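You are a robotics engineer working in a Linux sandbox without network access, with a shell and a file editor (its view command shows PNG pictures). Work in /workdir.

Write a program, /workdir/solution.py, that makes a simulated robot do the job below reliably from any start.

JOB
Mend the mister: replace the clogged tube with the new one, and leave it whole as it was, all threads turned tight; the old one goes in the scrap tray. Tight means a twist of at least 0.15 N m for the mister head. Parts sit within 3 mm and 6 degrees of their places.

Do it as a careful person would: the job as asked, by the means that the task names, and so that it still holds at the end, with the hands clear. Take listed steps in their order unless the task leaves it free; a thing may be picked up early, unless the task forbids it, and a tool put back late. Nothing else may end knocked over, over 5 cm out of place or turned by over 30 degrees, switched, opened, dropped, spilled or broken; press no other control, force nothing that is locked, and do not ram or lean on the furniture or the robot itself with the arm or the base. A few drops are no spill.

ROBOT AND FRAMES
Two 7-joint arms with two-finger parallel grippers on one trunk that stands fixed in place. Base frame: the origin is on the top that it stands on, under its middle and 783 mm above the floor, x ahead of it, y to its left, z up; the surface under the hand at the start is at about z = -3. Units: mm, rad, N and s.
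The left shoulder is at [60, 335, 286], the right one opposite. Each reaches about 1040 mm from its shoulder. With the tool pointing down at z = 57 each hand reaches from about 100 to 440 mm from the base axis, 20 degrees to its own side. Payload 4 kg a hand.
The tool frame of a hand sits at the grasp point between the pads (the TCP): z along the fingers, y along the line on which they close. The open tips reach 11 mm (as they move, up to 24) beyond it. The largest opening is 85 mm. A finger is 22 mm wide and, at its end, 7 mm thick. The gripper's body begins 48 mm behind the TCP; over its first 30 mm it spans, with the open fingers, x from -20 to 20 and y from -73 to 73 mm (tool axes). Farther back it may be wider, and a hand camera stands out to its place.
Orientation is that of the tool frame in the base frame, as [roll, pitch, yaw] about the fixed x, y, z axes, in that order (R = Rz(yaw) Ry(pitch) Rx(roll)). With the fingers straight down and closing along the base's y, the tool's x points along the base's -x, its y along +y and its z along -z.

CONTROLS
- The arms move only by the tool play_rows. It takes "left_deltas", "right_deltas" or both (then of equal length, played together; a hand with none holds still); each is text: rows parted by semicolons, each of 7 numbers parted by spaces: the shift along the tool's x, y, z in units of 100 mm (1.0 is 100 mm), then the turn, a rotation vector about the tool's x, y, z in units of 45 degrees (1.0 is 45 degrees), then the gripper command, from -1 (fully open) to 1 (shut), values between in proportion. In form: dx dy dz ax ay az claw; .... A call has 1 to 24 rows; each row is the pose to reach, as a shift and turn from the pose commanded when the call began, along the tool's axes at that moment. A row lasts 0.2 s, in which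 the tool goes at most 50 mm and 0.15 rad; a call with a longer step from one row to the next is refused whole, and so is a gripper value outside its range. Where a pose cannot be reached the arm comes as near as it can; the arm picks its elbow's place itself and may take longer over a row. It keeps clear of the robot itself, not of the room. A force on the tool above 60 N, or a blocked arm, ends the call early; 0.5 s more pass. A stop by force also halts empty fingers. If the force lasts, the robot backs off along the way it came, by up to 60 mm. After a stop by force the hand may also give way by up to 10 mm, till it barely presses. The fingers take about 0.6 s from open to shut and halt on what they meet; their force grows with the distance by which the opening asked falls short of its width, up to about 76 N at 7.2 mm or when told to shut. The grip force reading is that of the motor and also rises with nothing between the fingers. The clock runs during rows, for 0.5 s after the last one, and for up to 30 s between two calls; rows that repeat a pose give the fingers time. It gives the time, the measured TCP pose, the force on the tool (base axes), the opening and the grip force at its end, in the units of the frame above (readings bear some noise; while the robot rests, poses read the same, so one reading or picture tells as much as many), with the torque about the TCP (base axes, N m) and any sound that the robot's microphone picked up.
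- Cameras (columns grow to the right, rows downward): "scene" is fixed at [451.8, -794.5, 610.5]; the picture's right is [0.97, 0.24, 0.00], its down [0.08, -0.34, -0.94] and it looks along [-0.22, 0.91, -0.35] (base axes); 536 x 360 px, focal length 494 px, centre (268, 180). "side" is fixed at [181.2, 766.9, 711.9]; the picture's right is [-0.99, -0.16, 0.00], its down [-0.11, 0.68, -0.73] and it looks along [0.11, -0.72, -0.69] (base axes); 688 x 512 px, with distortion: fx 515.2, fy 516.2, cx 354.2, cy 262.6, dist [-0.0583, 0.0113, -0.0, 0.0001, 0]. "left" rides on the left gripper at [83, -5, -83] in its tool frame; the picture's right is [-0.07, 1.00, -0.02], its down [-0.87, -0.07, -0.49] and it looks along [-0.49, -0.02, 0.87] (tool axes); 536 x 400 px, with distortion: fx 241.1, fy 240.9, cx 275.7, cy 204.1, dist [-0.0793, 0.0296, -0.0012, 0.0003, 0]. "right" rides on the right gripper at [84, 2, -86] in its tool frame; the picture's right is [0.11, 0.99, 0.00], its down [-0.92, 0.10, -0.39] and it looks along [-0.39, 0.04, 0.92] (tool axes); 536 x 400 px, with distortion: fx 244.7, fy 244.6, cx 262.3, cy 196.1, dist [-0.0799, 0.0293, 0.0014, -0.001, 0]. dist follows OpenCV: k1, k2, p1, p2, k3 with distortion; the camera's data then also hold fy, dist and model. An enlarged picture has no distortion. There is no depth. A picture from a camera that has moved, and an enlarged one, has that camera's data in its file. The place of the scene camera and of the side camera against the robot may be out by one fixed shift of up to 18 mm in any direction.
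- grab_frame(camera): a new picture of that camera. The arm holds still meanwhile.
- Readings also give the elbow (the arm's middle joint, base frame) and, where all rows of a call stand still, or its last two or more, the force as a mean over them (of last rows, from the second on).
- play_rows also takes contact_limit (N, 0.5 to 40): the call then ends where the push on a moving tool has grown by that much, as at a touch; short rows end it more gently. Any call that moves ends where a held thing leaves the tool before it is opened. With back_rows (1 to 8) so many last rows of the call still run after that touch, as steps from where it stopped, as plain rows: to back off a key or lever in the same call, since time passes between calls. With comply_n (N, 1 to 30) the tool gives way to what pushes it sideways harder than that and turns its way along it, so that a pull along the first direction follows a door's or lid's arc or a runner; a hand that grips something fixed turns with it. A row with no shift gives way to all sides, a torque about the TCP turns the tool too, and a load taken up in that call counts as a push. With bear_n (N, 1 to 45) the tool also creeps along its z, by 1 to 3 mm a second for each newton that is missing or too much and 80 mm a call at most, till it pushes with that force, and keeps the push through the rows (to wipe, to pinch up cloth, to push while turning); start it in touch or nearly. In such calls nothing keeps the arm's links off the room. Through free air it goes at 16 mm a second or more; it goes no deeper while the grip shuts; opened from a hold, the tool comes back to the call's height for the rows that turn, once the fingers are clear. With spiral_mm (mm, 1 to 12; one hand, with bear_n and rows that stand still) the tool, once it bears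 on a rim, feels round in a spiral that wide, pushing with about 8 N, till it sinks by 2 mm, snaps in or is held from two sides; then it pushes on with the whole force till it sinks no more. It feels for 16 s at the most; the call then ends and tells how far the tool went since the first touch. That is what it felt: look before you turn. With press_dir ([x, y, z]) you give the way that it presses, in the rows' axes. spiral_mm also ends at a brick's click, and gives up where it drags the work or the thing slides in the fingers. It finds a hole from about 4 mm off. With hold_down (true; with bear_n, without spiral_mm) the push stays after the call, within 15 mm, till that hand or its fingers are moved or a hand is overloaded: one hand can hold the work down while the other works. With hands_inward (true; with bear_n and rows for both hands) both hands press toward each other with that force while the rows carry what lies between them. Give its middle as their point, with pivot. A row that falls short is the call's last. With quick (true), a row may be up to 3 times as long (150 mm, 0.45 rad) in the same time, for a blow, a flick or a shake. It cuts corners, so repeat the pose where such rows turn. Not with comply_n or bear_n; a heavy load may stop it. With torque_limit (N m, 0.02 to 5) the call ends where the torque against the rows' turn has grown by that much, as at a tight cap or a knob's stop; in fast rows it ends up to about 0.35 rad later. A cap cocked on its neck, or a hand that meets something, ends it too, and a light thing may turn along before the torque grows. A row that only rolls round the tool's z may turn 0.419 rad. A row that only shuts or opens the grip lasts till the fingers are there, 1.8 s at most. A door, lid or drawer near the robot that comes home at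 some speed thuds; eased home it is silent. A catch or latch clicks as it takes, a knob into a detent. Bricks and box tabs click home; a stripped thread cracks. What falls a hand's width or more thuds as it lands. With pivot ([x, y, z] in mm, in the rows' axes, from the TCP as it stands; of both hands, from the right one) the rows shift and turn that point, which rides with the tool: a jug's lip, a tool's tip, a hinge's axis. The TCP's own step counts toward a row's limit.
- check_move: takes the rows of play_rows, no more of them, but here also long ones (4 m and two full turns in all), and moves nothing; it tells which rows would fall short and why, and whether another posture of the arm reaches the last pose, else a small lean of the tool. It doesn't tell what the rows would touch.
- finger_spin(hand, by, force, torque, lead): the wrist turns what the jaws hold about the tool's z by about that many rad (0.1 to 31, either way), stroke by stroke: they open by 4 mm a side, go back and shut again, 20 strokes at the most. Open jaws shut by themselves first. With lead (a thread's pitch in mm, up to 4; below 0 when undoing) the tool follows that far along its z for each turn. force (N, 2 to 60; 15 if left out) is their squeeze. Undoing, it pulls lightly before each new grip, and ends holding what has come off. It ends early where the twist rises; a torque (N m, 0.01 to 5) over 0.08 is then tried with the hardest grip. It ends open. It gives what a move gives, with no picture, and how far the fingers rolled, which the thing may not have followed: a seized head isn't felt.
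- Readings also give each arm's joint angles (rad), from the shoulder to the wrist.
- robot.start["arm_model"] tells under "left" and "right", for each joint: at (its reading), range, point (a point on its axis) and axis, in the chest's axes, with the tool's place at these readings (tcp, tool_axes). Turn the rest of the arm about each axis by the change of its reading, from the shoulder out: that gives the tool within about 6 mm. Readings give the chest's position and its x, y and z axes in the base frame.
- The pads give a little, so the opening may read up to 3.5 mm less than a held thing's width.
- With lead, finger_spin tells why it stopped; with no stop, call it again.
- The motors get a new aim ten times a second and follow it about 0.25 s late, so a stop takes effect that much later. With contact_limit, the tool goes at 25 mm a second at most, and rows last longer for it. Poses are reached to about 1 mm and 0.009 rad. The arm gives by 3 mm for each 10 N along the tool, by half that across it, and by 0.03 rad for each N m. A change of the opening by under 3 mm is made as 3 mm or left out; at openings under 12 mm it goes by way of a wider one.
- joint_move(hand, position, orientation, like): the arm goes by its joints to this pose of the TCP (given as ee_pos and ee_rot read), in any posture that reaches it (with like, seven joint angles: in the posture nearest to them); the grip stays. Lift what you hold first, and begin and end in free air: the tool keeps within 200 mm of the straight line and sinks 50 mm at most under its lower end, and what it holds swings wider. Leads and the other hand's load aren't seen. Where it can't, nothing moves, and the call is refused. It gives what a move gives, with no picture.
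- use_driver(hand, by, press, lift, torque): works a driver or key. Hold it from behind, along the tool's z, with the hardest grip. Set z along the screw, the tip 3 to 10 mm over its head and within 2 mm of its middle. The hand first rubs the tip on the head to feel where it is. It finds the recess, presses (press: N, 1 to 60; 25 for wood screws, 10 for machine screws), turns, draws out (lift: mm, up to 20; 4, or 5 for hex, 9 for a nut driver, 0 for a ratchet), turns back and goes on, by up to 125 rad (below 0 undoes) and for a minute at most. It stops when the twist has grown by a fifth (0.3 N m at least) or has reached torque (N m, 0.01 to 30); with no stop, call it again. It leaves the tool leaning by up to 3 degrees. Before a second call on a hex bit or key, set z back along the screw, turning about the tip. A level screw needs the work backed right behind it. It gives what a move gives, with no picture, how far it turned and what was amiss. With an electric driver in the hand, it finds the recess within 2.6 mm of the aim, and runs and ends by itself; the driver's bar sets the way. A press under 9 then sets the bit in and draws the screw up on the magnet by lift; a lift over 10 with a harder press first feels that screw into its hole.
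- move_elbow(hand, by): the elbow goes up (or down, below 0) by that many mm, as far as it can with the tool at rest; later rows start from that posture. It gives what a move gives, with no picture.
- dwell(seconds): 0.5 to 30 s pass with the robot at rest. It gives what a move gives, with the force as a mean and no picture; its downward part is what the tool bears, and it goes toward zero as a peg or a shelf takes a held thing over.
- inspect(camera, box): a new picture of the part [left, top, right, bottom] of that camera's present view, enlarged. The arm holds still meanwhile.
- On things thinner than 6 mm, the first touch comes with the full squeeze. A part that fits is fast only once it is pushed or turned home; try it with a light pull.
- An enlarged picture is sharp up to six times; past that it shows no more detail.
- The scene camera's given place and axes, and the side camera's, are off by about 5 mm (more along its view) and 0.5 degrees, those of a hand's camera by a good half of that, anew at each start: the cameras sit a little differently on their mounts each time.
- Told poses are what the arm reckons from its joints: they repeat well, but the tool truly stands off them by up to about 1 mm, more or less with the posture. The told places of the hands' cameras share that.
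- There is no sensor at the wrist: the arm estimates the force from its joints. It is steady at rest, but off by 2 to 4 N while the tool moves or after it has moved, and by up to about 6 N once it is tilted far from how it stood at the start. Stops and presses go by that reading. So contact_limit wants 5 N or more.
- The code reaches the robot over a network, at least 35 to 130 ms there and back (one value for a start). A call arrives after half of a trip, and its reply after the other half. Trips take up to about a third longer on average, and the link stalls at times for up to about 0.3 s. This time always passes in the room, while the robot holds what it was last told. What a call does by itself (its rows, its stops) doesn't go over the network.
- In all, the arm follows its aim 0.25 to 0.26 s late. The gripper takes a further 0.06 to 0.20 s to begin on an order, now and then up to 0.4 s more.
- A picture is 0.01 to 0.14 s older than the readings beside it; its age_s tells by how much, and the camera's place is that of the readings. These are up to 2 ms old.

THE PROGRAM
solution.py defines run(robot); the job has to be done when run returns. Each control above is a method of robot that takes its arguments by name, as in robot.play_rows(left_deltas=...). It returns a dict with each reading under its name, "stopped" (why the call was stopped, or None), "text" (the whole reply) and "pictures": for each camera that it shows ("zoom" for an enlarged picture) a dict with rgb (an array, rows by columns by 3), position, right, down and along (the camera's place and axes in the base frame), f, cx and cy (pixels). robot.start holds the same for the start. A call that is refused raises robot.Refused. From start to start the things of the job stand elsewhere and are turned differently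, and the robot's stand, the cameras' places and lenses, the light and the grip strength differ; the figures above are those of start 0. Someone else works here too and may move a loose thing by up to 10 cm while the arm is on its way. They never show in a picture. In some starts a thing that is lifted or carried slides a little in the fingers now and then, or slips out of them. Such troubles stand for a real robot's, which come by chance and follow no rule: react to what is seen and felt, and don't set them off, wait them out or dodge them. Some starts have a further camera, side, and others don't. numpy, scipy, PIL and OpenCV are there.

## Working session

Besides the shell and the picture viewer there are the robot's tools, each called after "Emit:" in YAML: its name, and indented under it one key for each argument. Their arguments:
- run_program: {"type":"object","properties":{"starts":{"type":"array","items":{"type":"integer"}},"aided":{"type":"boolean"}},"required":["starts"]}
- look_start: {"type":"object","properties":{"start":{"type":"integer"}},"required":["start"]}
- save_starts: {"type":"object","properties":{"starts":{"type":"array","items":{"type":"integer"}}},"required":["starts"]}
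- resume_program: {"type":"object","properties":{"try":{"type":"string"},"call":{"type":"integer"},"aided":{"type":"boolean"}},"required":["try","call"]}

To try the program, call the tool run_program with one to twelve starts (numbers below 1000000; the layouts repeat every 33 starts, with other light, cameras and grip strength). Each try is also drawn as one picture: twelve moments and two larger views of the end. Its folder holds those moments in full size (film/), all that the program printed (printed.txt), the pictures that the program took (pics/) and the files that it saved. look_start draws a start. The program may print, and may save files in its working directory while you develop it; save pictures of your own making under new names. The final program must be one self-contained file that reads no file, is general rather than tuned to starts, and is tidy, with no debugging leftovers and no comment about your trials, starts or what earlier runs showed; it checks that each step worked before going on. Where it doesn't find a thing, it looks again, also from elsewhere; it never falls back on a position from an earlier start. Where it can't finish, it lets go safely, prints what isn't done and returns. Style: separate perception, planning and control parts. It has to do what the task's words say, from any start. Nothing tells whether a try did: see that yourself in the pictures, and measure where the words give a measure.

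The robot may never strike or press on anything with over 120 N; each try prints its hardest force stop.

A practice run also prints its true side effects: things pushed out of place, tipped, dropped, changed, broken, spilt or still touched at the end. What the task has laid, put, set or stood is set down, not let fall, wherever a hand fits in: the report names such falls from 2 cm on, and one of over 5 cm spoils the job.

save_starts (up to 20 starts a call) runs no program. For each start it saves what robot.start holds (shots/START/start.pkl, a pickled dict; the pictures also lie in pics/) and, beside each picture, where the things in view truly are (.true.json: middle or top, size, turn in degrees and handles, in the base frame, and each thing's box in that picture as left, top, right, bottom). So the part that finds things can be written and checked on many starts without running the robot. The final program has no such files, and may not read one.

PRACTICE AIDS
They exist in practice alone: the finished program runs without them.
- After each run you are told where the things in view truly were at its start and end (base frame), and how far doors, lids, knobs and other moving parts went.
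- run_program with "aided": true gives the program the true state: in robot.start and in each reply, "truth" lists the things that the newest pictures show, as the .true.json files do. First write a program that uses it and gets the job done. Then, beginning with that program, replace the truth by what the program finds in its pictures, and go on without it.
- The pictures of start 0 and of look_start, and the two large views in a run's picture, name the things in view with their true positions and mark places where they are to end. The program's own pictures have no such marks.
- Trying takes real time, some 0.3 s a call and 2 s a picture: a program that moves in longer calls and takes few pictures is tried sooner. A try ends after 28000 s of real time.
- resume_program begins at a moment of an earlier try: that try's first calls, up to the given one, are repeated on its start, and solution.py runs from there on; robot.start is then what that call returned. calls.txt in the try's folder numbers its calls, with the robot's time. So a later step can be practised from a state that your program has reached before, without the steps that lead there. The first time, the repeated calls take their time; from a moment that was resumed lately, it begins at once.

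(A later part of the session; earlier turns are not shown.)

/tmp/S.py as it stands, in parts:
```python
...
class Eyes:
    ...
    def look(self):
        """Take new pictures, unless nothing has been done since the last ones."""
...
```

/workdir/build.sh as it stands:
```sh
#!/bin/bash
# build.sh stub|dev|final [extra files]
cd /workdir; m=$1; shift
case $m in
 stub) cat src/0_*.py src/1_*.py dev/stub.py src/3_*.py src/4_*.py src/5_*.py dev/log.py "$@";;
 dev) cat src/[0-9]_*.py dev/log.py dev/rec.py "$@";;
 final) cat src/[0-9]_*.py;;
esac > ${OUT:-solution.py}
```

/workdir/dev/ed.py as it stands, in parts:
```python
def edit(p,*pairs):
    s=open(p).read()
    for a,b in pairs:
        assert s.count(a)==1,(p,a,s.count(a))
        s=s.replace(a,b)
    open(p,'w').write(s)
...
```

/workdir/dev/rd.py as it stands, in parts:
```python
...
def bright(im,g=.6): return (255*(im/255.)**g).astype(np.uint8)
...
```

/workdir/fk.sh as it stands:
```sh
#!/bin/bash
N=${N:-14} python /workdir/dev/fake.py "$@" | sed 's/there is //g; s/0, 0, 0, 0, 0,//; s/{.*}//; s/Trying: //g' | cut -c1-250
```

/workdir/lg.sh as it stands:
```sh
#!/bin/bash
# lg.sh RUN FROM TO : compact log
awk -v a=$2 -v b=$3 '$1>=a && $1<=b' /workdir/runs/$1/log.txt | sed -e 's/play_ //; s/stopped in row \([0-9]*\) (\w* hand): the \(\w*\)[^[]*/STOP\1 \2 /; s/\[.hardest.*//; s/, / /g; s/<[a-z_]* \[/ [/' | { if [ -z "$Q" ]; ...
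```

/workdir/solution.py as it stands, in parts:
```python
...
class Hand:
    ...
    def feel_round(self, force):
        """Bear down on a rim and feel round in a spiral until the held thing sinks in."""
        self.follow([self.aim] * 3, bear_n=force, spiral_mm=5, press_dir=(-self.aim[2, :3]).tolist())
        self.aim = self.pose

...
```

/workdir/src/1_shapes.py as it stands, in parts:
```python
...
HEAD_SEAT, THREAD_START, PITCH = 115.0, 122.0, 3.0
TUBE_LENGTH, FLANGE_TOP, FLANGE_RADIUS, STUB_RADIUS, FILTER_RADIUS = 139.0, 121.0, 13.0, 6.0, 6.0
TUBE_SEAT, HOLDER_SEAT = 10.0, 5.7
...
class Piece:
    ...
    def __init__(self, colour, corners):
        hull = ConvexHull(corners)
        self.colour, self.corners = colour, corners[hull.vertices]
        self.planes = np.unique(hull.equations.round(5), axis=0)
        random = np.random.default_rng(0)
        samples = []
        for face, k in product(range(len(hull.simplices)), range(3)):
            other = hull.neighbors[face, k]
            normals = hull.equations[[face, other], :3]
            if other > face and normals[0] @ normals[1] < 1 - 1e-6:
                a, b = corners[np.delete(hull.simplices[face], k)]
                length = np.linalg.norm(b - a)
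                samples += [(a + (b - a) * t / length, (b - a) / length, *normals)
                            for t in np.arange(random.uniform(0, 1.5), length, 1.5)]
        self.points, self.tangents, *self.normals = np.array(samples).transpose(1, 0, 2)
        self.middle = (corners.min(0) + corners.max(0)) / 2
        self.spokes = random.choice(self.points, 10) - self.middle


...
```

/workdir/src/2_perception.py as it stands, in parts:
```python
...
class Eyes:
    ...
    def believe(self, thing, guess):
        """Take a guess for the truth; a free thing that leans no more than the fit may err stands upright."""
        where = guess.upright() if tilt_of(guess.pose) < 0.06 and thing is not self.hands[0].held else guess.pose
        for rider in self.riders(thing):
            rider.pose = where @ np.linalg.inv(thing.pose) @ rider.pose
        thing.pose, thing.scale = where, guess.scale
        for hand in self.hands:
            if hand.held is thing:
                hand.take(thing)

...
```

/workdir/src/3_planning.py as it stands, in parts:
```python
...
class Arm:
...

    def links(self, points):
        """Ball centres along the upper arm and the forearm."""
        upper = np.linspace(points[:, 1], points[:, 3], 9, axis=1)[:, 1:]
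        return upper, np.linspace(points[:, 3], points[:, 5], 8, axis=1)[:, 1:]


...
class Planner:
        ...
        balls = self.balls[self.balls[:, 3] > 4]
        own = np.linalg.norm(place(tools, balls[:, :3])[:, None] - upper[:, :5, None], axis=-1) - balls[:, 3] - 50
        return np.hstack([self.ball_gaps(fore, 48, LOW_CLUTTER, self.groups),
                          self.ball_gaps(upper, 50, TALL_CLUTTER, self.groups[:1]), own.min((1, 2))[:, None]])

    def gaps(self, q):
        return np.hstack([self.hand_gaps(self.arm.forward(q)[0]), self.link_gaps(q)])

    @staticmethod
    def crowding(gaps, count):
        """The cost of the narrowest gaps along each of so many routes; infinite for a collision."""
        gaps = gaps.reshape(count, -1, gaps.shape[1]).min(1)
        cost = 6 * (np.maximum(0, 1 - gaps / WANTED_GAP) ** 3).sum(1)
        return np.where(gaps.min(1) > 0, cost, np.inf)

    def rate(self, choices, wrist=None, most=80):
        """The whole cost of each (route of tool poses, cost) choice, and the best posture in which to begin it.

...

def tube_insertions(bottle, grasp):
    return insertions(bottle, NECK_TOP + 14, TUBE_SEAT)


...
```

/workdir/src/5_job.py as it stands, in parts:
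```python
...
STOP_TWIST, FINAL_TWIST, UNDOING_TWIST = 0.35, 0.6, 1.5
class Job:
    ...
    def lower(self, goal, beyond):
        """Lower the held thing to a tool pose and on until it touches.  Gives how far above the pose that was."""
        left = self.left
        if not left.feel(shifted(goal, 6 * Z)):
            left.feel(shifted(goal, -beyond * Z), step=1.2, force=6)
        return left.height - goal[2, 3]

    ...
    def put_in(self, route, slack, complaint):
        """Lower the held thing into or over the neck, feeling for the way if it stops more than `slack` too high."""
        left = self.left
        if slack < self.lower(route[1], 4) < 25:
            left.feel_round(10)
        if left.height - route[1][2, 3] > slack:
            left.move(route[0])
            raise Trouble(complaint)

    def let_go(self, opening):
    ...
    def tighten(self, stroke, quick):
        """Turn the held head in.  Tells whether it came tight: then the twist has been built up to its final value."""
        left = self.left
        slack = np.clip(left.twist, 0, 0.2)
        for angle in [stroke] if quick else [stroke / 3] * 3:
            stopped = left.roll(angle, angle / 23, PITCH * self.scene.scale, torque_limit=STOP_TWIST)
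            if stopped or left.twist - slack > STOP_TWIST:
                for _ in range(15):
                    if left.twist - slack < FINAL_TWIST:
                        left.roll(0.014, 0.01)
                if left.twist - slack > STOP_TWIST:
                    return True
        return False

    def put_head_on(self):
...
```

```bash
cd /workdir && W=240 ./lg.sh 028_start4051 95 175 | head -70
```

```text
97 t 202.4 move<settle<reach [1] L [238.5 200.7 114.7] F [0.9 0.5 1.2] Mz 0.13 0.57 w 10.9 q7 -2.7  
100 t 203.9 move<settle<bring [1] L [238.3 200.2 114.7] F [0.4 0.6 1.7] Mz 0.12 0.61 w 10.9 q7 -2.7  
101 t 207.0 feel<lower<_lower2 [12 8.0] L [238.2 200.3 55.9] F [1.6 1.1 3.1] Mz 0.08 0.57 w 10.9 q7 -2.8  
102 t 208.8 feel<lower<_lower2 [6 6] L [238.2 200.5 48.4] F [1.8 0.2 2.1] Mz 0.33 0.56 w 10.9 q7 -2.7  
103 t 210.3 set_opening<release<let_go [3] L [238.2 200.6 48.3] F [1.8 0.3 2.3] Mz 0.34 0.62 w 23.8 q7 -2.7  
104 t 211.5 move<let_go<put_down [3] L [237.1 183.6 107.2] F [1.7 2.2 1.6] Mz -0.01 0.6 w 23.8 q7 -2.7  
107 t 218.1 set_opening<grip<_grip2 [3] L [236.8 184.0 107.3] F [1.2 1.7 1.2] Mz -0.1 0.59 w 31.7 q7 -2.7  
108 t 221.0 joint move_joints<swing<travel [] L [331.7 197.5 209.8] F [0.6 -0.1 0.0] Mz 0.0 0.61 w 31.7 q7 -2.5  
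109 t 221.7 move<settle<go [1] L [331.6 197.2 209.9] F [0.6 -0.1 -0.1] Mz -0.01 0.6 w 31.7 q7 -2.5  
112 t 223.0 move<settle<reach [1] L [332.1 195.5 211.1] F [0.8 0.2 0.6] Mz -0.05 0.62 w 31.7 q7 -2.5  
113 t 226.2 feel<grip<_grip2 [13 8.0] L [331.1 195.3 145.9] F [1.0 0.5 0.9] Mz 0.23 0.59 w 31.7 q7 -2.4  
114 t 227.7 set_opening<grip<_grip2 [3] L [331.3 195.5 145.9] F [1.6 0.2 1.5] Mz 0.18 0.57 w 11.2 q7 -2.4  
115 t 229.9 feel<pick<fit_new_tube [8 40.0] L [332.0 195.7 161.8] F [0.9 0.3 -1.6] Mz 0.01 0.61 w 11.2 q7 -2.4  
116 t 235.1 feel<pick<fit_new_tube [23 12] L [331.3 195.6 274.9] F [0.5 -0.4 -0.3] Mz 0.07 0.6 w 11.2 q7 -2.5  
117 t 236.7 joint move_joints<swing<travel [] L [303.7 82.0 274.2] F [1.1 1.8 -0.1] Mz 0.1 0.58 w 11.2 q7 -2.6  
118 t 237.5 move<settle<go [1] L [303.9 82.1 274.2] F [1.2 0.7 -0.5] Mz 0.15 0.58 w 11.2 q7 -2.6  
121 t 238.8 move<settle<reach [1] L [303.3 81.9 274.1] F [2.0 0.7 1.5] Mz 0.13 0.57 w 11.2 q7 -2.6  
124 t 240.2 move<settle<bring [1] L [303.4 81.2 272.0] F [1.4 0.7 -0.8] Mz 0.14 0.63 w 11.2 q7 -2.6  
125 t 245.6 feel<lower<_lower2 [24 8.0] L [303.5 81.2 152.9] F [0.8 0.5 1.0] Mz 0.04 0.6 w 11.2 q7 -2.6  
126 t 247.5 feel<lower<_lower2 [9 6] L [304.2 80.8 149.7] F [0.4 0.5 1.7] Mz -0.01 0.59 w 11.2 q7 -2.6 STOP7 force ["stopped in row 7 (left hand): the force on the tool changed by as much as was asked; the commanded pose now lies on the row
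127 t 250.1 feel<fit_new_tube<attempt [10 40.0] L [304.4 80.2 149.4] F [-1.4 3.6 24.2] Mz -0.11 0.66 w 11.2 q7 -2.6  
128 t 250.9 move<fit_new_tube<attempt [1] L [303.1 80.7 149.5] F [0.8 0.2 0.1] Mz 0.13 0.66 w 11.2 q7 -2.6  
129 t 252.4 set_opening<release<let_go [3] L [302.9 81.5 149.5] F [1.0 -0.4 0.3] Mz 0.06 0.64 w 31.7 q7 -2.6  
130 t 253.6 move<let_go<fit_new_tube [3] L [303.8 81.0 214.5] F [1.1 1.2 -0.4] Mz 0.16 0.66 w 31.7 q7 -2.6  
133 t 274.1 set_opening<grip<_grip2 [3] L [303.8 80.9 214.2] F [0.7 1.0 -0.2] Mz 0.18 0.64 w 47.5 q7 -2.6  
134 t 276.6 joint move_joints<swing<travel [] L [129.1 82.2 123.2] F [2.0 0.4 1.1] Mz 0.22 0.67 w 47.5 q7 -2.1  
135 t 277.4 move<settle<go [1] L [129.4 82.1 123.3] F [2.0 0.3 1.1] Mz 0.22 0.61 w 47.5 q7 -2.1  
138 t 278.7 move<settle<reach [1] L [129.1 83.0 122.1] F [1.5 -0.6 1.2] Mz 0.21 0.64 w 47.5 q7 -2.1  
139 t 281.8 feel<grip<_grip2 [13 8.0] L [129.2 82.5 57.1] F [1.0 1.9 0.7] Mz 0.21 0.65 w 47.5 q7 -2.1  
140 t 283.4 set_opening<grip<_grip2 [3] L [129.2 82.5 57.2] F [1.0 2.0 0.7] Mz 0.21 0.65 w 0.0 q7 -2.1  
141 t 284.9 set_opening<grip<_grip2 [3] L [129.2 82.6 57.1] F [1.1 2.0 0.6] Mz 0.21 0.68 w 48.5 q7 -2.1  
142 t 286.1 move<grip<_grip2 [3] L [129.0 82.1 122.8] F [1.7 1.3 0.5] Mz -0.04 0.65 w 48.5 q7 -2.1  
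145 t 304.5 travel<go<reach [4] L [154.0 -8.4 122.6] F [1.1 1.5 1.3] Mz -0.04 0.65 w 48.5 q7 -2.3  
146 t 305.2 move<settle<go [1] L [154.0 -8.4 122.7] F [1.1 1.4 1.3] Mz -0.04 0.65 w 48.5 q7 -2.2  
149 t 306.3 move<settle<reach [1] L [153.8 -8.5 122.7] F [0.4 1.0 0.8] Mz -0.05 0.68 w 48.5 q7 -2.2  
150 t 307.1 move<settle<reach [1] L [153.8 -7.3 121.5] F [0.9 -0.4 0.1] Mz -0.06 0.69 w 48.5 q7 -2.2  
151 t 310.4 feel<grip<_grip2 [14 8.0] L [153.6 -7.1 56.4] F [1.3 1.2 0.9] Mz 0.12 0.7 w 48.5 q7 -2.2  
152 t 312.0 set_opening<grip<_grip2 [3] L [153.6 -7.1 56.6] F [1.3 1.3 1.1] Mz 0.12 0.69 w 22.4 q7 -2.2  
153 t 314.4 feel<pick<put_head_on [9 40.0] L [154.0 -6.9 72.4] F [1.1 0.6 -0.8] Mz 0.04 0.7 w 22.4 q7 -2.2  
154 t 316.9 feel<pick<put_head_on [10 12] L [153.4 -7.2 121.7] F [0.7 0.7 -0.6] Mz 0.03 0.67 w 22.4 q7 -2.2  
155 t 319.5 joint move_joints<swing<travel [] L [222.9 47.4 178.4] F [0.2 -1.0 -0.1] Mz 0.15 0.69 w 22.4 q7 -1.8  
156 t 321.3 joint move_joints<swing<travel [] L [303.5 83.5 208.8] F [1.5 -0.1 -0.2] Mz -0.02 0.68 w 22.4 q7 -1.5  
157 t 322.0 move<settle<go [1] L [303.3 83.3 208.5] F [1.5 -0.2 -0.2] Mz -0.01 0.69 w 22.4 q7 -1.5  
160 t 323.2 move<settle<reach [1] L [303.4 83.3 208.4] F [0.7 0.8 0.0] Mz 0.06 0.64 w 22.4 q7 -1.4  
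163 t 324.6 move<settle<bring [1] L [303.5 83.4 205.9] F [1.0 -0.3 0.1] Mz -0.02 0.7 w 22.4 q7 -1.4  
164 t 326.4 feel<lower<_lower2 [6 8.0] L [303.1 82.9 176.9] F [1.3 0.7 0.0] Mz 0.09 0.66 w 22.4 q7 -1.4  
165 t 327.9 feel<lower<_lower2 [9 6] L [303.3 82.7 176.7] F [1.8 0.4 1.1] Mz 0.08 0.69 w 22.4 q7 -1.4 STOP5 force ["stopped in row 5 (left hand): the force on the tool changed by as much as was asked; the commanded pose now lies on the row'
166 t 345.0 feel_round<put_in<put_head_on [3 10 5 [0.007999914666939965 -0.01259191782713488 0.9998887162933465]] L [302.4 85.6 171.8] F [-0.7 -10.0 7.0] Mz 0.03 0.45 w 22.4 q7 -1.4  ['the left tool went since the first touch: [-1.1 3.1 -4.
167 t 352.1 roll<tighten<screw_head_on [24 0.35] L [303.6 86.7 170.1] F [2.5 -7.5 8.0] Mz 0.17 0.59 w 22.4 q7 1.5  
168 t 354.6 set_opening<release<let_go [3] L [303.7 85.3 170.3] F [0.6 0.4 0.4] Mz 0.28 0.44 w 48.5 q7 1.5  
169 t 355.7 move<let_go<grip_head [3] L [302.6 90.7 231.2] F [2.4 0.8 -0.6] Mz 0.1 0.43 w 48.5 q7 1.5  
170 t 365.1 joint move_joints<swing<travel [] L [303.5 88.8 237.1] F [0.6 0.6 0.6] Mz -0.01 0.44 w 48.5 q7 -1.4  
171 t 365.9 move<settle<go [1] L [303.5 88.8 237.2] F [0.6 0.6 0.6] Mz 0.0 0.44 w 48.5 q7 -1.4  
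174 t 367.1 move<settle<reach [1] L [302.6 82.7 237.0] F [0.9 0.3 0.1] Mz -0.05 0.42 w 48.5 q7 -1.4  
175 t 370.3 feel<grip<_grip2 [13 8.0] L [302.6 83.2 172.0] F [1.2 0.5 1.7] Mz 0.26 0.47 w 48.5 q7 -1.4  
```

```bash
cd /workdir && grep -n "^13[0-9]\|^14[0-9]" runs/028_start4051/looks.txt; ls runs/028_start4051/pics | sed -n 28,50p; sed -n 1,200p runs/028_start4051/see.txt | cut -c1-170 | grep -n "head" | sed -n 12,40p; cat dev/pv.py | head -40
```

```text
35:131 grab_frame {'camera': 'left'}
36:132 grab_frame {'camera': 'right'}
37:136 grab_frame {'camera': 'left'}
38:137 grab_frame {'camera': 'right'}
39:143 grab_frame {'camera': 'left'}
40:144 grab_frame {'camera': 'right'}
41:147 grab_frame {'camera': 'left'}
42:148 grab_frame {'camera': 'right'}
040_right.png
052_left.json
052_left.png
053_right.json
053_right.png
065_left.json
065_left.png
066_right.json
066_right.png
081_left.json
081_left.png
082_right.json
082_right.png
093_left.json
093_left.png
094_right.json
094_right.png
101_left.json
101_left.png
102_right.json
102_right.png
108_left.json
108_left.png
17:L12 c96 locat scrap tray True 0s | bottle*1 0.56/178 | holder*1 0.66/190 | head*1 0.27/79 | tray*1 0.59/190 d3.4
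19:L14 c106 locat clogged tube True 0s | bottle*1 0.51/189 | holder*1 0.70/211 | tray*1 0.63/196 | head*1 0.31/79 | clo*1 0.52/259 d4.0
21:L15 c111 locat new tube True 0s | bottle*1 0.53/243 | holder*1 0.64/166 | tray*1 0.60/193 | head*1 0.39/192 | new*1 0.51/194 d2.2
22:L16 c120 locat bottle True 0s | holder*1 0.73/167 | tray*1 0.54/144 | head*1 0.32/175 | bottle*1 0.47/244 d0.6 s0.950
24:L18 c132 locat new tube True 0s | bottle*1 0.37/204 | holder*1 0.73/182 | tray*1 0.61/143 | head*1 0.36/195 | new*1 0.75/162 d1.9
25:L18 c132 locat mister head True 17s | head*1 0.36/195 | head*30 0.20/340 | head*12 0.37/22 d1.0
26:L19 c137 locat mister head True 0s | bottle*1 0.52/197 | holder*1 0.49/72 | tray*1 0.59/114 | head*1 0.41/217 d1.2
27:L20 c144 locat mister head True 15s | bottle*1 0.54/198 | holder*1 0.48/72 | tray*1 0.62/114 | head*1 -0.03/217 | head*30 0.24/173 | head*12 0.43/87 d101.8
28:L21 c148 locat mister head True 0s | bottle*1 0.47/158 | holder*1 0.53/72 | tray*1 0.56/72 | head*1 0.41/138 d2.3
30:L23 c162 check mister head None 0s | head*1 0.52/205 | head*5 0.53/206 d1.9
31:L24 c173 locat mister head True 0s | bottle*1 0.37/171 | holder*1 0.61/145 | tray*1 0.60/186 | head*1 0.55/403 d4.2
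32:L25 c183 locat mister head True 0s | bottle*1 0.41/154 | holder*1 0.61/158 | tray*1 0.63/162 | head*1 0.59/394 d1.3
33:L26 c193 locat mister head True 1s | bottle*1 0.42/152 | holder*1 0.60/143 | tray*1 0.64/176 | head*1 0.55/388 d1.0
34:L27 c206 locat mister head True 0s | bottle*1 0.40/152 | holder*1 0.61/160 | tray*1 0.60/153 | head*1 0.60/390 d1.0
35:L28 c220 locat mister head True 0s | bottle*1 0.47/139 | holder*1 0.68/111 | tray*1 0.60/120 | head*1 0.64/347 d2.3
36:L29 c226 locat bottle True 1s | holder*1 0.70/105 | tray*1 0.53/127 | head*1 0.65/353 | bottle*1 0.67/205 d1.1 s0.950
"""helpers to test perception on recorded looks"""
import os
os.environ['OMP_NUM_THREADS']=os.environ['OPENBLAS_NUM_THREADS']='1'
import sys; sys.path.insert(0,'/workdir/dev')
from rd import *
cv2.setNumThreads(1)
np.set_printoptions(precision=1,suppress=True,linewidth=220)
S=module(0,1,2)
def hand_balls(d):
    out=[]
    for h in('left','right'):
        w=d['readings'][h+'_grip_width']; b=np.vstack([S.gripper_balls(w),S.finger_balls(w)]); b[:,:3]=S.place(tool(d,h),b[:,:3]); out.append(b)
    return np.vstack(out)
CAL={}
def views(run,d):
    if run not in CAL:
        d1=look(run,1); CAL[run]={}
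        for c in('left','right'):
            v=S.View(d1['pics'][c],tool(d1,c),hand_balls(d1)); CAL[run][c]=(S.mounting_error(v,d1['readings'][c+'_grip_width']),S.white_point(v.rgb))
    out=[]
    for c in('left','right'):
        v=S.View(d['pics'][c],tool(d,c),hand_balls(d)); v.calibrate(*(d['cal'][c=='right'] if 'cal' in d else CAL[run][c])); out.append(v)
    return out
def true_scene(run,d):
    sc=S.Scene(); sc.scale=s=true_scale(run)
    for n,a in NAMES.items(): getattr(sc,a).pose=true_pose(S,d,n,s)
    if 'scrap tray' in d['truth']: sc.tray.scale=d['truth']['scrap tray']['size']/S.TRAY_SIZE
    return sc
def others(sc,thing): return [p for t in sc.known() if t is not thing and t is not sc.tray for p in t.solids()]
def overlay(v,g,oth,size=380,text='',extra=None):
    P=S.outline(g,v,oth)[0]
    if len(P)<3: P=g.balls(g.pose)[:,:3]
    uv=v.pixels(P)[0]; c=(uv.min(0)+uv.max(0))/2; h=min(max(np.ptp(uv,axis=0).max()*.6,25),270); k=size/(2*h)
    M=np.array([[k,0,size/2-k*c[0]],[0,k,size/2-k*c[1]]])
    im=cv2.warpAffine(bright(v.rgb,.7),M,(size,size),flags=cv2.INTER_CUBIC)
    for q in uv: cv2.circle(im,tuple((M@(*q,1)*16).astype(int)),14,(255,0,255),-1,cv2.LINE_AA,4)
    return label(im,text)
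def believed(run,n):
    """scene as believed after look n (taken from the next record)"""
    d=look(run,n); e=look(run,n+1) if n<count(run) else d; sc=S.Scene(); sc.scale=e['scale']; sc.tray.scale=e['tray']; sc.table=e['table']
```

```bash
cd /workdir && cat > /tmp/m.py <<'E'
import sys; sys.path.insert(0,'/workdir/dev')
from pv import *
run='028_start4051'
ims=[]
for n in (18,19,20):
    d=look(run,n)
    t=d.get('truth')
    ims.append(np.hstack([bright(np.float32(d['pics'][c]['rgb']),.8) for c in ('left','right')]))
cv2.imwrite('/tmp/m.png',cv2.cvtColor(np.uint8(np.vstack(ims)),cv2.COLOR_RGB2BGR))
E
python /tmp/m.py
```

```text
(no output)
```

View /tmp/m.png

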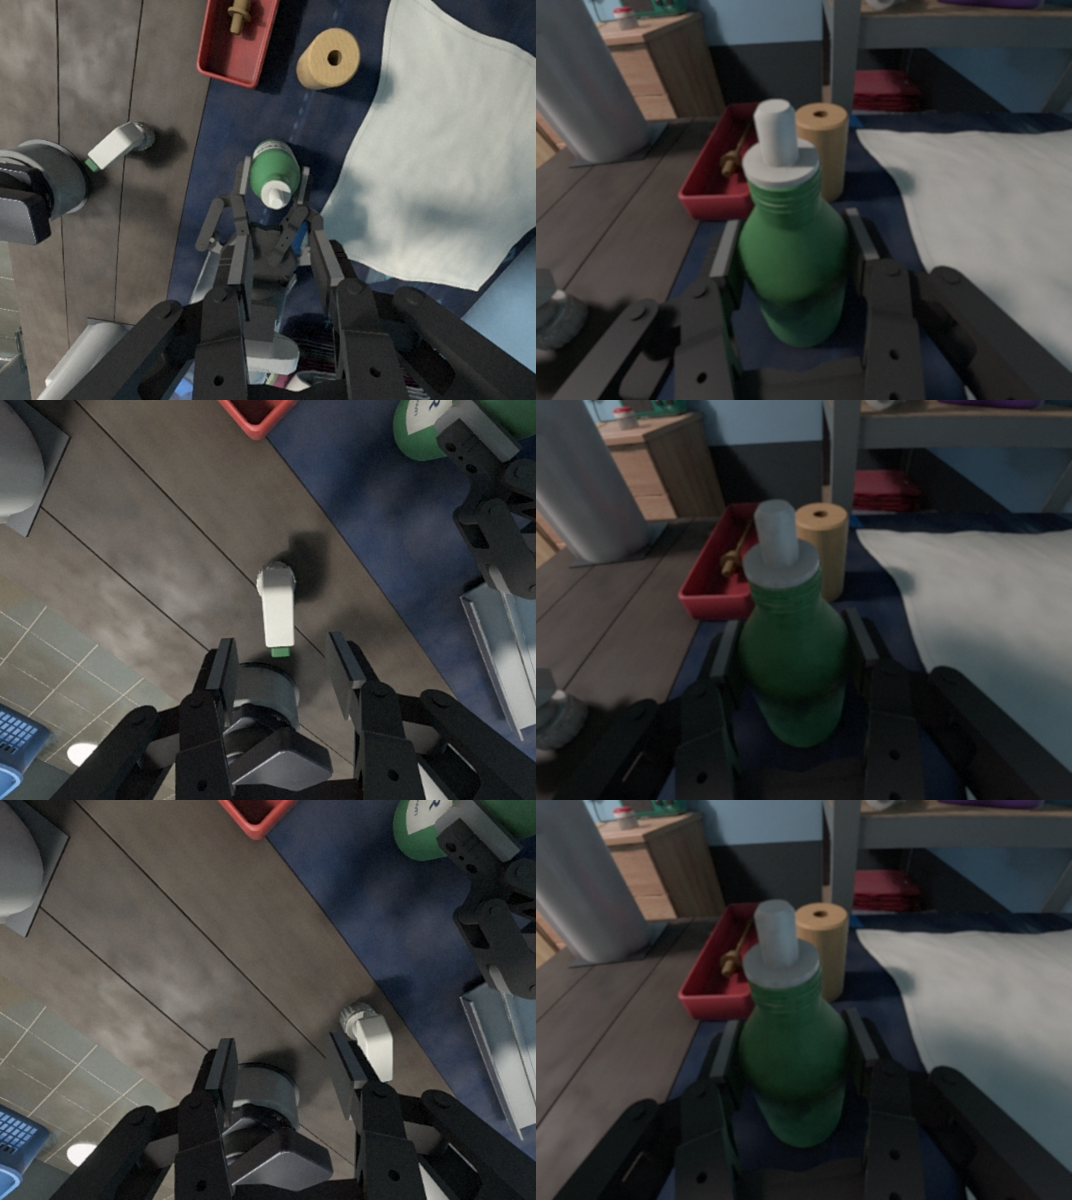

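```bash
cd /workdir && for r in runs/028_* runs/025_*; do echo "$(basename $r) $(grep lower4_mis $r/margins.txt 2>/dev/null | tr '\n' ' ') $(grep -c feel_round $r/log.txt) $(grep feel_round $r/log.txt | sed -e 's/.*feel_round<put_in<\([a-z_]*\).* F \(\[[^]]*\]\).*first touch: \([^]]*\]\)\(.\{0,70\}\).*/\1 F \2 went \3 \4/' | cut -c1-200 | tr '\n' '|')"; done
```

```text
028_start4026 lower4_mis 5.9  1 put_head_on F [-1.6, -0.3, 2.7] went [1.4, 1.3, -6.8] ', 'stopped in row 3 (left hand): it sank and bears again, or is held |
028_start4028 lower4_mis -1.2  0 
028_start4041 lower4_mis -0.2  0 
028_start4042 lower4_mis 6.8  1 put_head_on F [1.0, -0.4, -2.2] went [1.9, 0.7, -6.9] ', 'stopped in row 3 (left hand): it sank and bears again, or is held |
028_start4045 lower4_mis 1.7  0 
028_start4046 lower4_mis -0.2  0 
028_start4047 lower4_mis 1.6  0 
028_start4049 lower4_mis 2.3  0 
028_start4050 lower4_mis 10.7 lower4_mis 5.8  2 put_head_on F [0.6, -0.1, -1.0] went [2.6, 1.3, -5.5] ', 'stopped in row 3 (left hand): it sank and bears again, or is held |put_head_on F [0.6, -0.4, -1.9] went [0.1, 3.0, -7.1] ', 'stopped in row 3 (left hand): it sank and bears again, or is held |
028_start4051 lower4_mis 5.6  1 put_head_on F [-0.7, -10.0, 7.0] went [-1.1, 3.1, -4.9] ']|
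028_start4052 lower4_mis 1.1  0 
028_start4055 lower4_mis 4.9  1 put_head_on F [-0.8, -1.4, 0.0] went [1.7, 2.0, -5.3] ', 'stopped in row 3 (left hand): it sank and bears again, or is held |
025_start3011 lower4_mis 5.9  1 put_head_on F [2.2, -6.5, -2.4] went [1.5, 0.4, -5.0] ', 'stopped in row 3 (left hand): it sank and bears again, or is held |
025_start3013 lower4_mis 2.2  0 
025_start4027 lower4_mis 1.0  0 
025_start4040 lower4_mis 0.6  0 
025_start4043 lower4_mis 4.9  1 put_head_on F [5.4, 6.0, -0.2] went [-2.5, -4.0, 0.5] ']|
025_start4044 lower4_mis 5.8  1 put_head_on F [-9.1, 2.2, 9.4] went [5.6, 0.1, -3.9] ']|
025_start4053 lower4_mis 5.3  1 put_head_on F [4.0, 0.6, 5.6] went [-3.3, -3.1, -4.5] ']|
025_start4054 lower4_mis 0.0  0 
025_start4056 lower4_mis -1.1  0 
025_start4058 lower4_mis -0.6  0 
```

```bash
cd /workdir && grep -n "slip\|thud\|left the" runs/028_start4041/log.txt | cut -c1-420; awk '/clogged/' runs/028_start4041/see.txt | cut -c1-200
```

```text
59:79 t 175.7 play_ feel<pick<scrap_old_tube<attempt [24, 12] L [286.3, 79.8, 202.6] F [-0.9, 0.1, 0.4] Mz 0.21 0.28 w 0.0 q [0.3, 0.4, -0.0, 2.0, -0.7, 1.1, -0.8] stopped in row 8 (left hand): the held thing left the tool; the commanded pose is now the measured one ['stopped in row 8 (left hand): the held thing left the tool; the commanded pose is now the measured one']
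L9 c68 locat clogged tube True 0s | bottle*1 0.48/239 | holder*1 0.52/132 | tray*1 0.61/154 | head*1 0.46/285 | clo*1 0.45/94 d1.5
L9 c68 locat clogged tube True 0s | 
L10 c74 locat clogged tube True 0s | bottle*1 0.61/310 | holder*1 0.46/69 | tray*1 0.46/80 | head*1 0.47/305 | clo*1 0.53/157 d1.3
L11 c81 locat clogged tube True 1s | bottle*1 0.46/332 | holder*1 0.31/76 | tray*1 0.38/81 | head*1 0.42/318 | clo*1 0.55/153 new
L12 c86 locat clogged tube True 1s | bottle*1 0.61/308 | holder*1 0.47/71 | tray*1 0.42/84 | head*1 0.46/304 | clo*1 0.47/145 d0.7
L14 c100 check clogged tube None 1s | clo*1 0.56/204 | clo*5 0.56/204 d1.7
L15 c108 locat clogged tube True 0s | bottle*1 0.63/198 | holder*1 0.42/91 | tray*1 0.59/228 | head*1 0.36/127 | clo*1 0.50/255 d4.6
```

```bash
cd /workdir && cp -r src dev/src_v2 && cat dev/ed.py && python - <<'E'
import re
p='src/5_job.py'; s=open(p).read()
old='''        if slack < self.lower(route[1], 4) < 25:
            left.feel_round(10)
        if left.height - route[1][2, 3] > slack:
'''
new='''        self.lower(route[1], 4)
        for _ in range(2):  # it may catch on one rim and then on the next
            if slack < left.height - route[1][2, 3] < 25:
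                left.feel_round(10)
        if left.height - route[1][2, 3] > slack:
'''
assert old in s; s=s.replace(old,new)
old='''                if left.twist - slack > STOP_TWIST:
                    return True
'''
new='''                if left.twist - slack > STOP_TWIST:
                    print(f"The mister head came tight at {left.twist - slack:.2f} N m.")
                    return True
'''
assert old in s; s=s.replace(old,new)
open(p,'w').write(s)
E
./build.sh final && python - <<'E'
import ast,collections,re
src=open('/workdir/solution.py').read(); t=ast.parse(src)
defs=set()
for n in ast.walk(t):
    if isinstance(n,(ast.FunctionDef,ast.ClassDef)): defs.add(n.name)
    if isinstance(n,ast.Name) and isinstance(n.ctx,ast.Store): defs.add(n.id)
    if isinstance(n,ast.Attribute) and isinstance(n.ctx,ast.Store): defs.add(n.attr)
    if isinstance(n,ast.alias): defs.add(n.asname or n.name)
uses=collections.Counter()
for n in ast.walk(t):
    if isinstance(n,ast.Name) and isinstance(n.ctx,ast.Load): uses[n.id]+=1
    if isinstance(n,ast.Attribute) and isinstance(n.ctx,ast.Load): uses[n.attr]+=1
print('unused',[d for d in defs if not uses[d]])
# unused locals / args per function
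for f in ast.walk(t):
    if isinstance(f,ast.FunctionDef):
        st={n.id for n in ast.walk(f) if isinstance(n,ast.Name) and isinstance(n.ctx,ast.Store)}|{a.arg for a in f.args.args}
        ld={n.id for n in ast.walk(f) if isinstance(n,ast.Name) and isinstance(n.ctx,ast.Load)}
        if st-ld-{'_'}: print(f.name,st-ld-{'_'})
print(max(map(len,src.split('\n'))), len(src.split('\n')), re.findall(r'open\(|truth|imwrite|pickle|start \d|trial|debug',src))
E
```

```text
def edit(p,*pairs):
    s=open(p).read()
    for a,b in pairs:
        assert s.count(a)==1,(p,a,s.count(a))
        s=s.replace(a,b)
    open(p,'w').write(s)
def between(p,a,b,new):
    s=open(p).read(); i=s.index(a); j=s.index(b,i); open(p,'w').write(s[:i]+new+s[j:])
unused ['_', 'spokes', 'FLANGE_RADIUS']
tube_insertions {'grasp'}
links {'self'}
136 1753 ['truth']
```

```bash
cd /workdir && python - <<'E'
import sys; sys.path.insert(0,'dev')
from ed import *
edit('src/1_shapes.py',("        self.spokes = random.choice(self.points, 10) - self.middle\n",""),
 ("TUBE_LENGTH, FLANGE_TOP, FLANGE_RADIUS, STUB_RADIUS, FILTER_RADIUS = 139.0, 121.0, 13.0, 6.0, 6.0","TUBE_LENGTH, FLANGE_TOP, STUB_RADIUS, FILTER_RADIUS = 139.0, 121.0, 6.0, 6.0"))
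edit('src/2_perception.py',('"""Take a guess for the truth; a free thing','"""Adopt a guess; a free thing'))
edit('src/3_planning.py',("    def links(self, points):","    @staticmethod\n    def links(points):"),
 ("def tube_insertions(bottle, grasp):\n",'def tube_insertions(bottle, _grasp):\n    """Routes for a tube into the bottle; they are the same for any grasp."""\n'))
E
./build.sh final && python -c "import ast;ast.parse(open('/workdir/solution.py').read())" && ./fk.sh "range(0,33,8)" 2>&1 | tail -8 | cut -c1-200; ./build.sh final; tail -5 solution.py
```

```text
5 runs 5 with trouble 0 failed
t [363.  369.  373.2 374. ]; cpu [ 8.  10.  10.6 11. ]; swings [15.  19.  19.6 20. ]; drop [18.  18.  22.6 23. ]; 
        else:
            job.give_up()
            print("Not done: " + "; ".join(name for name, *_ in steps[number:]) + ".")
            return
    print("Done: the new tube is in, the head is tight and the clogged tube lies in the scrap tray.")
```

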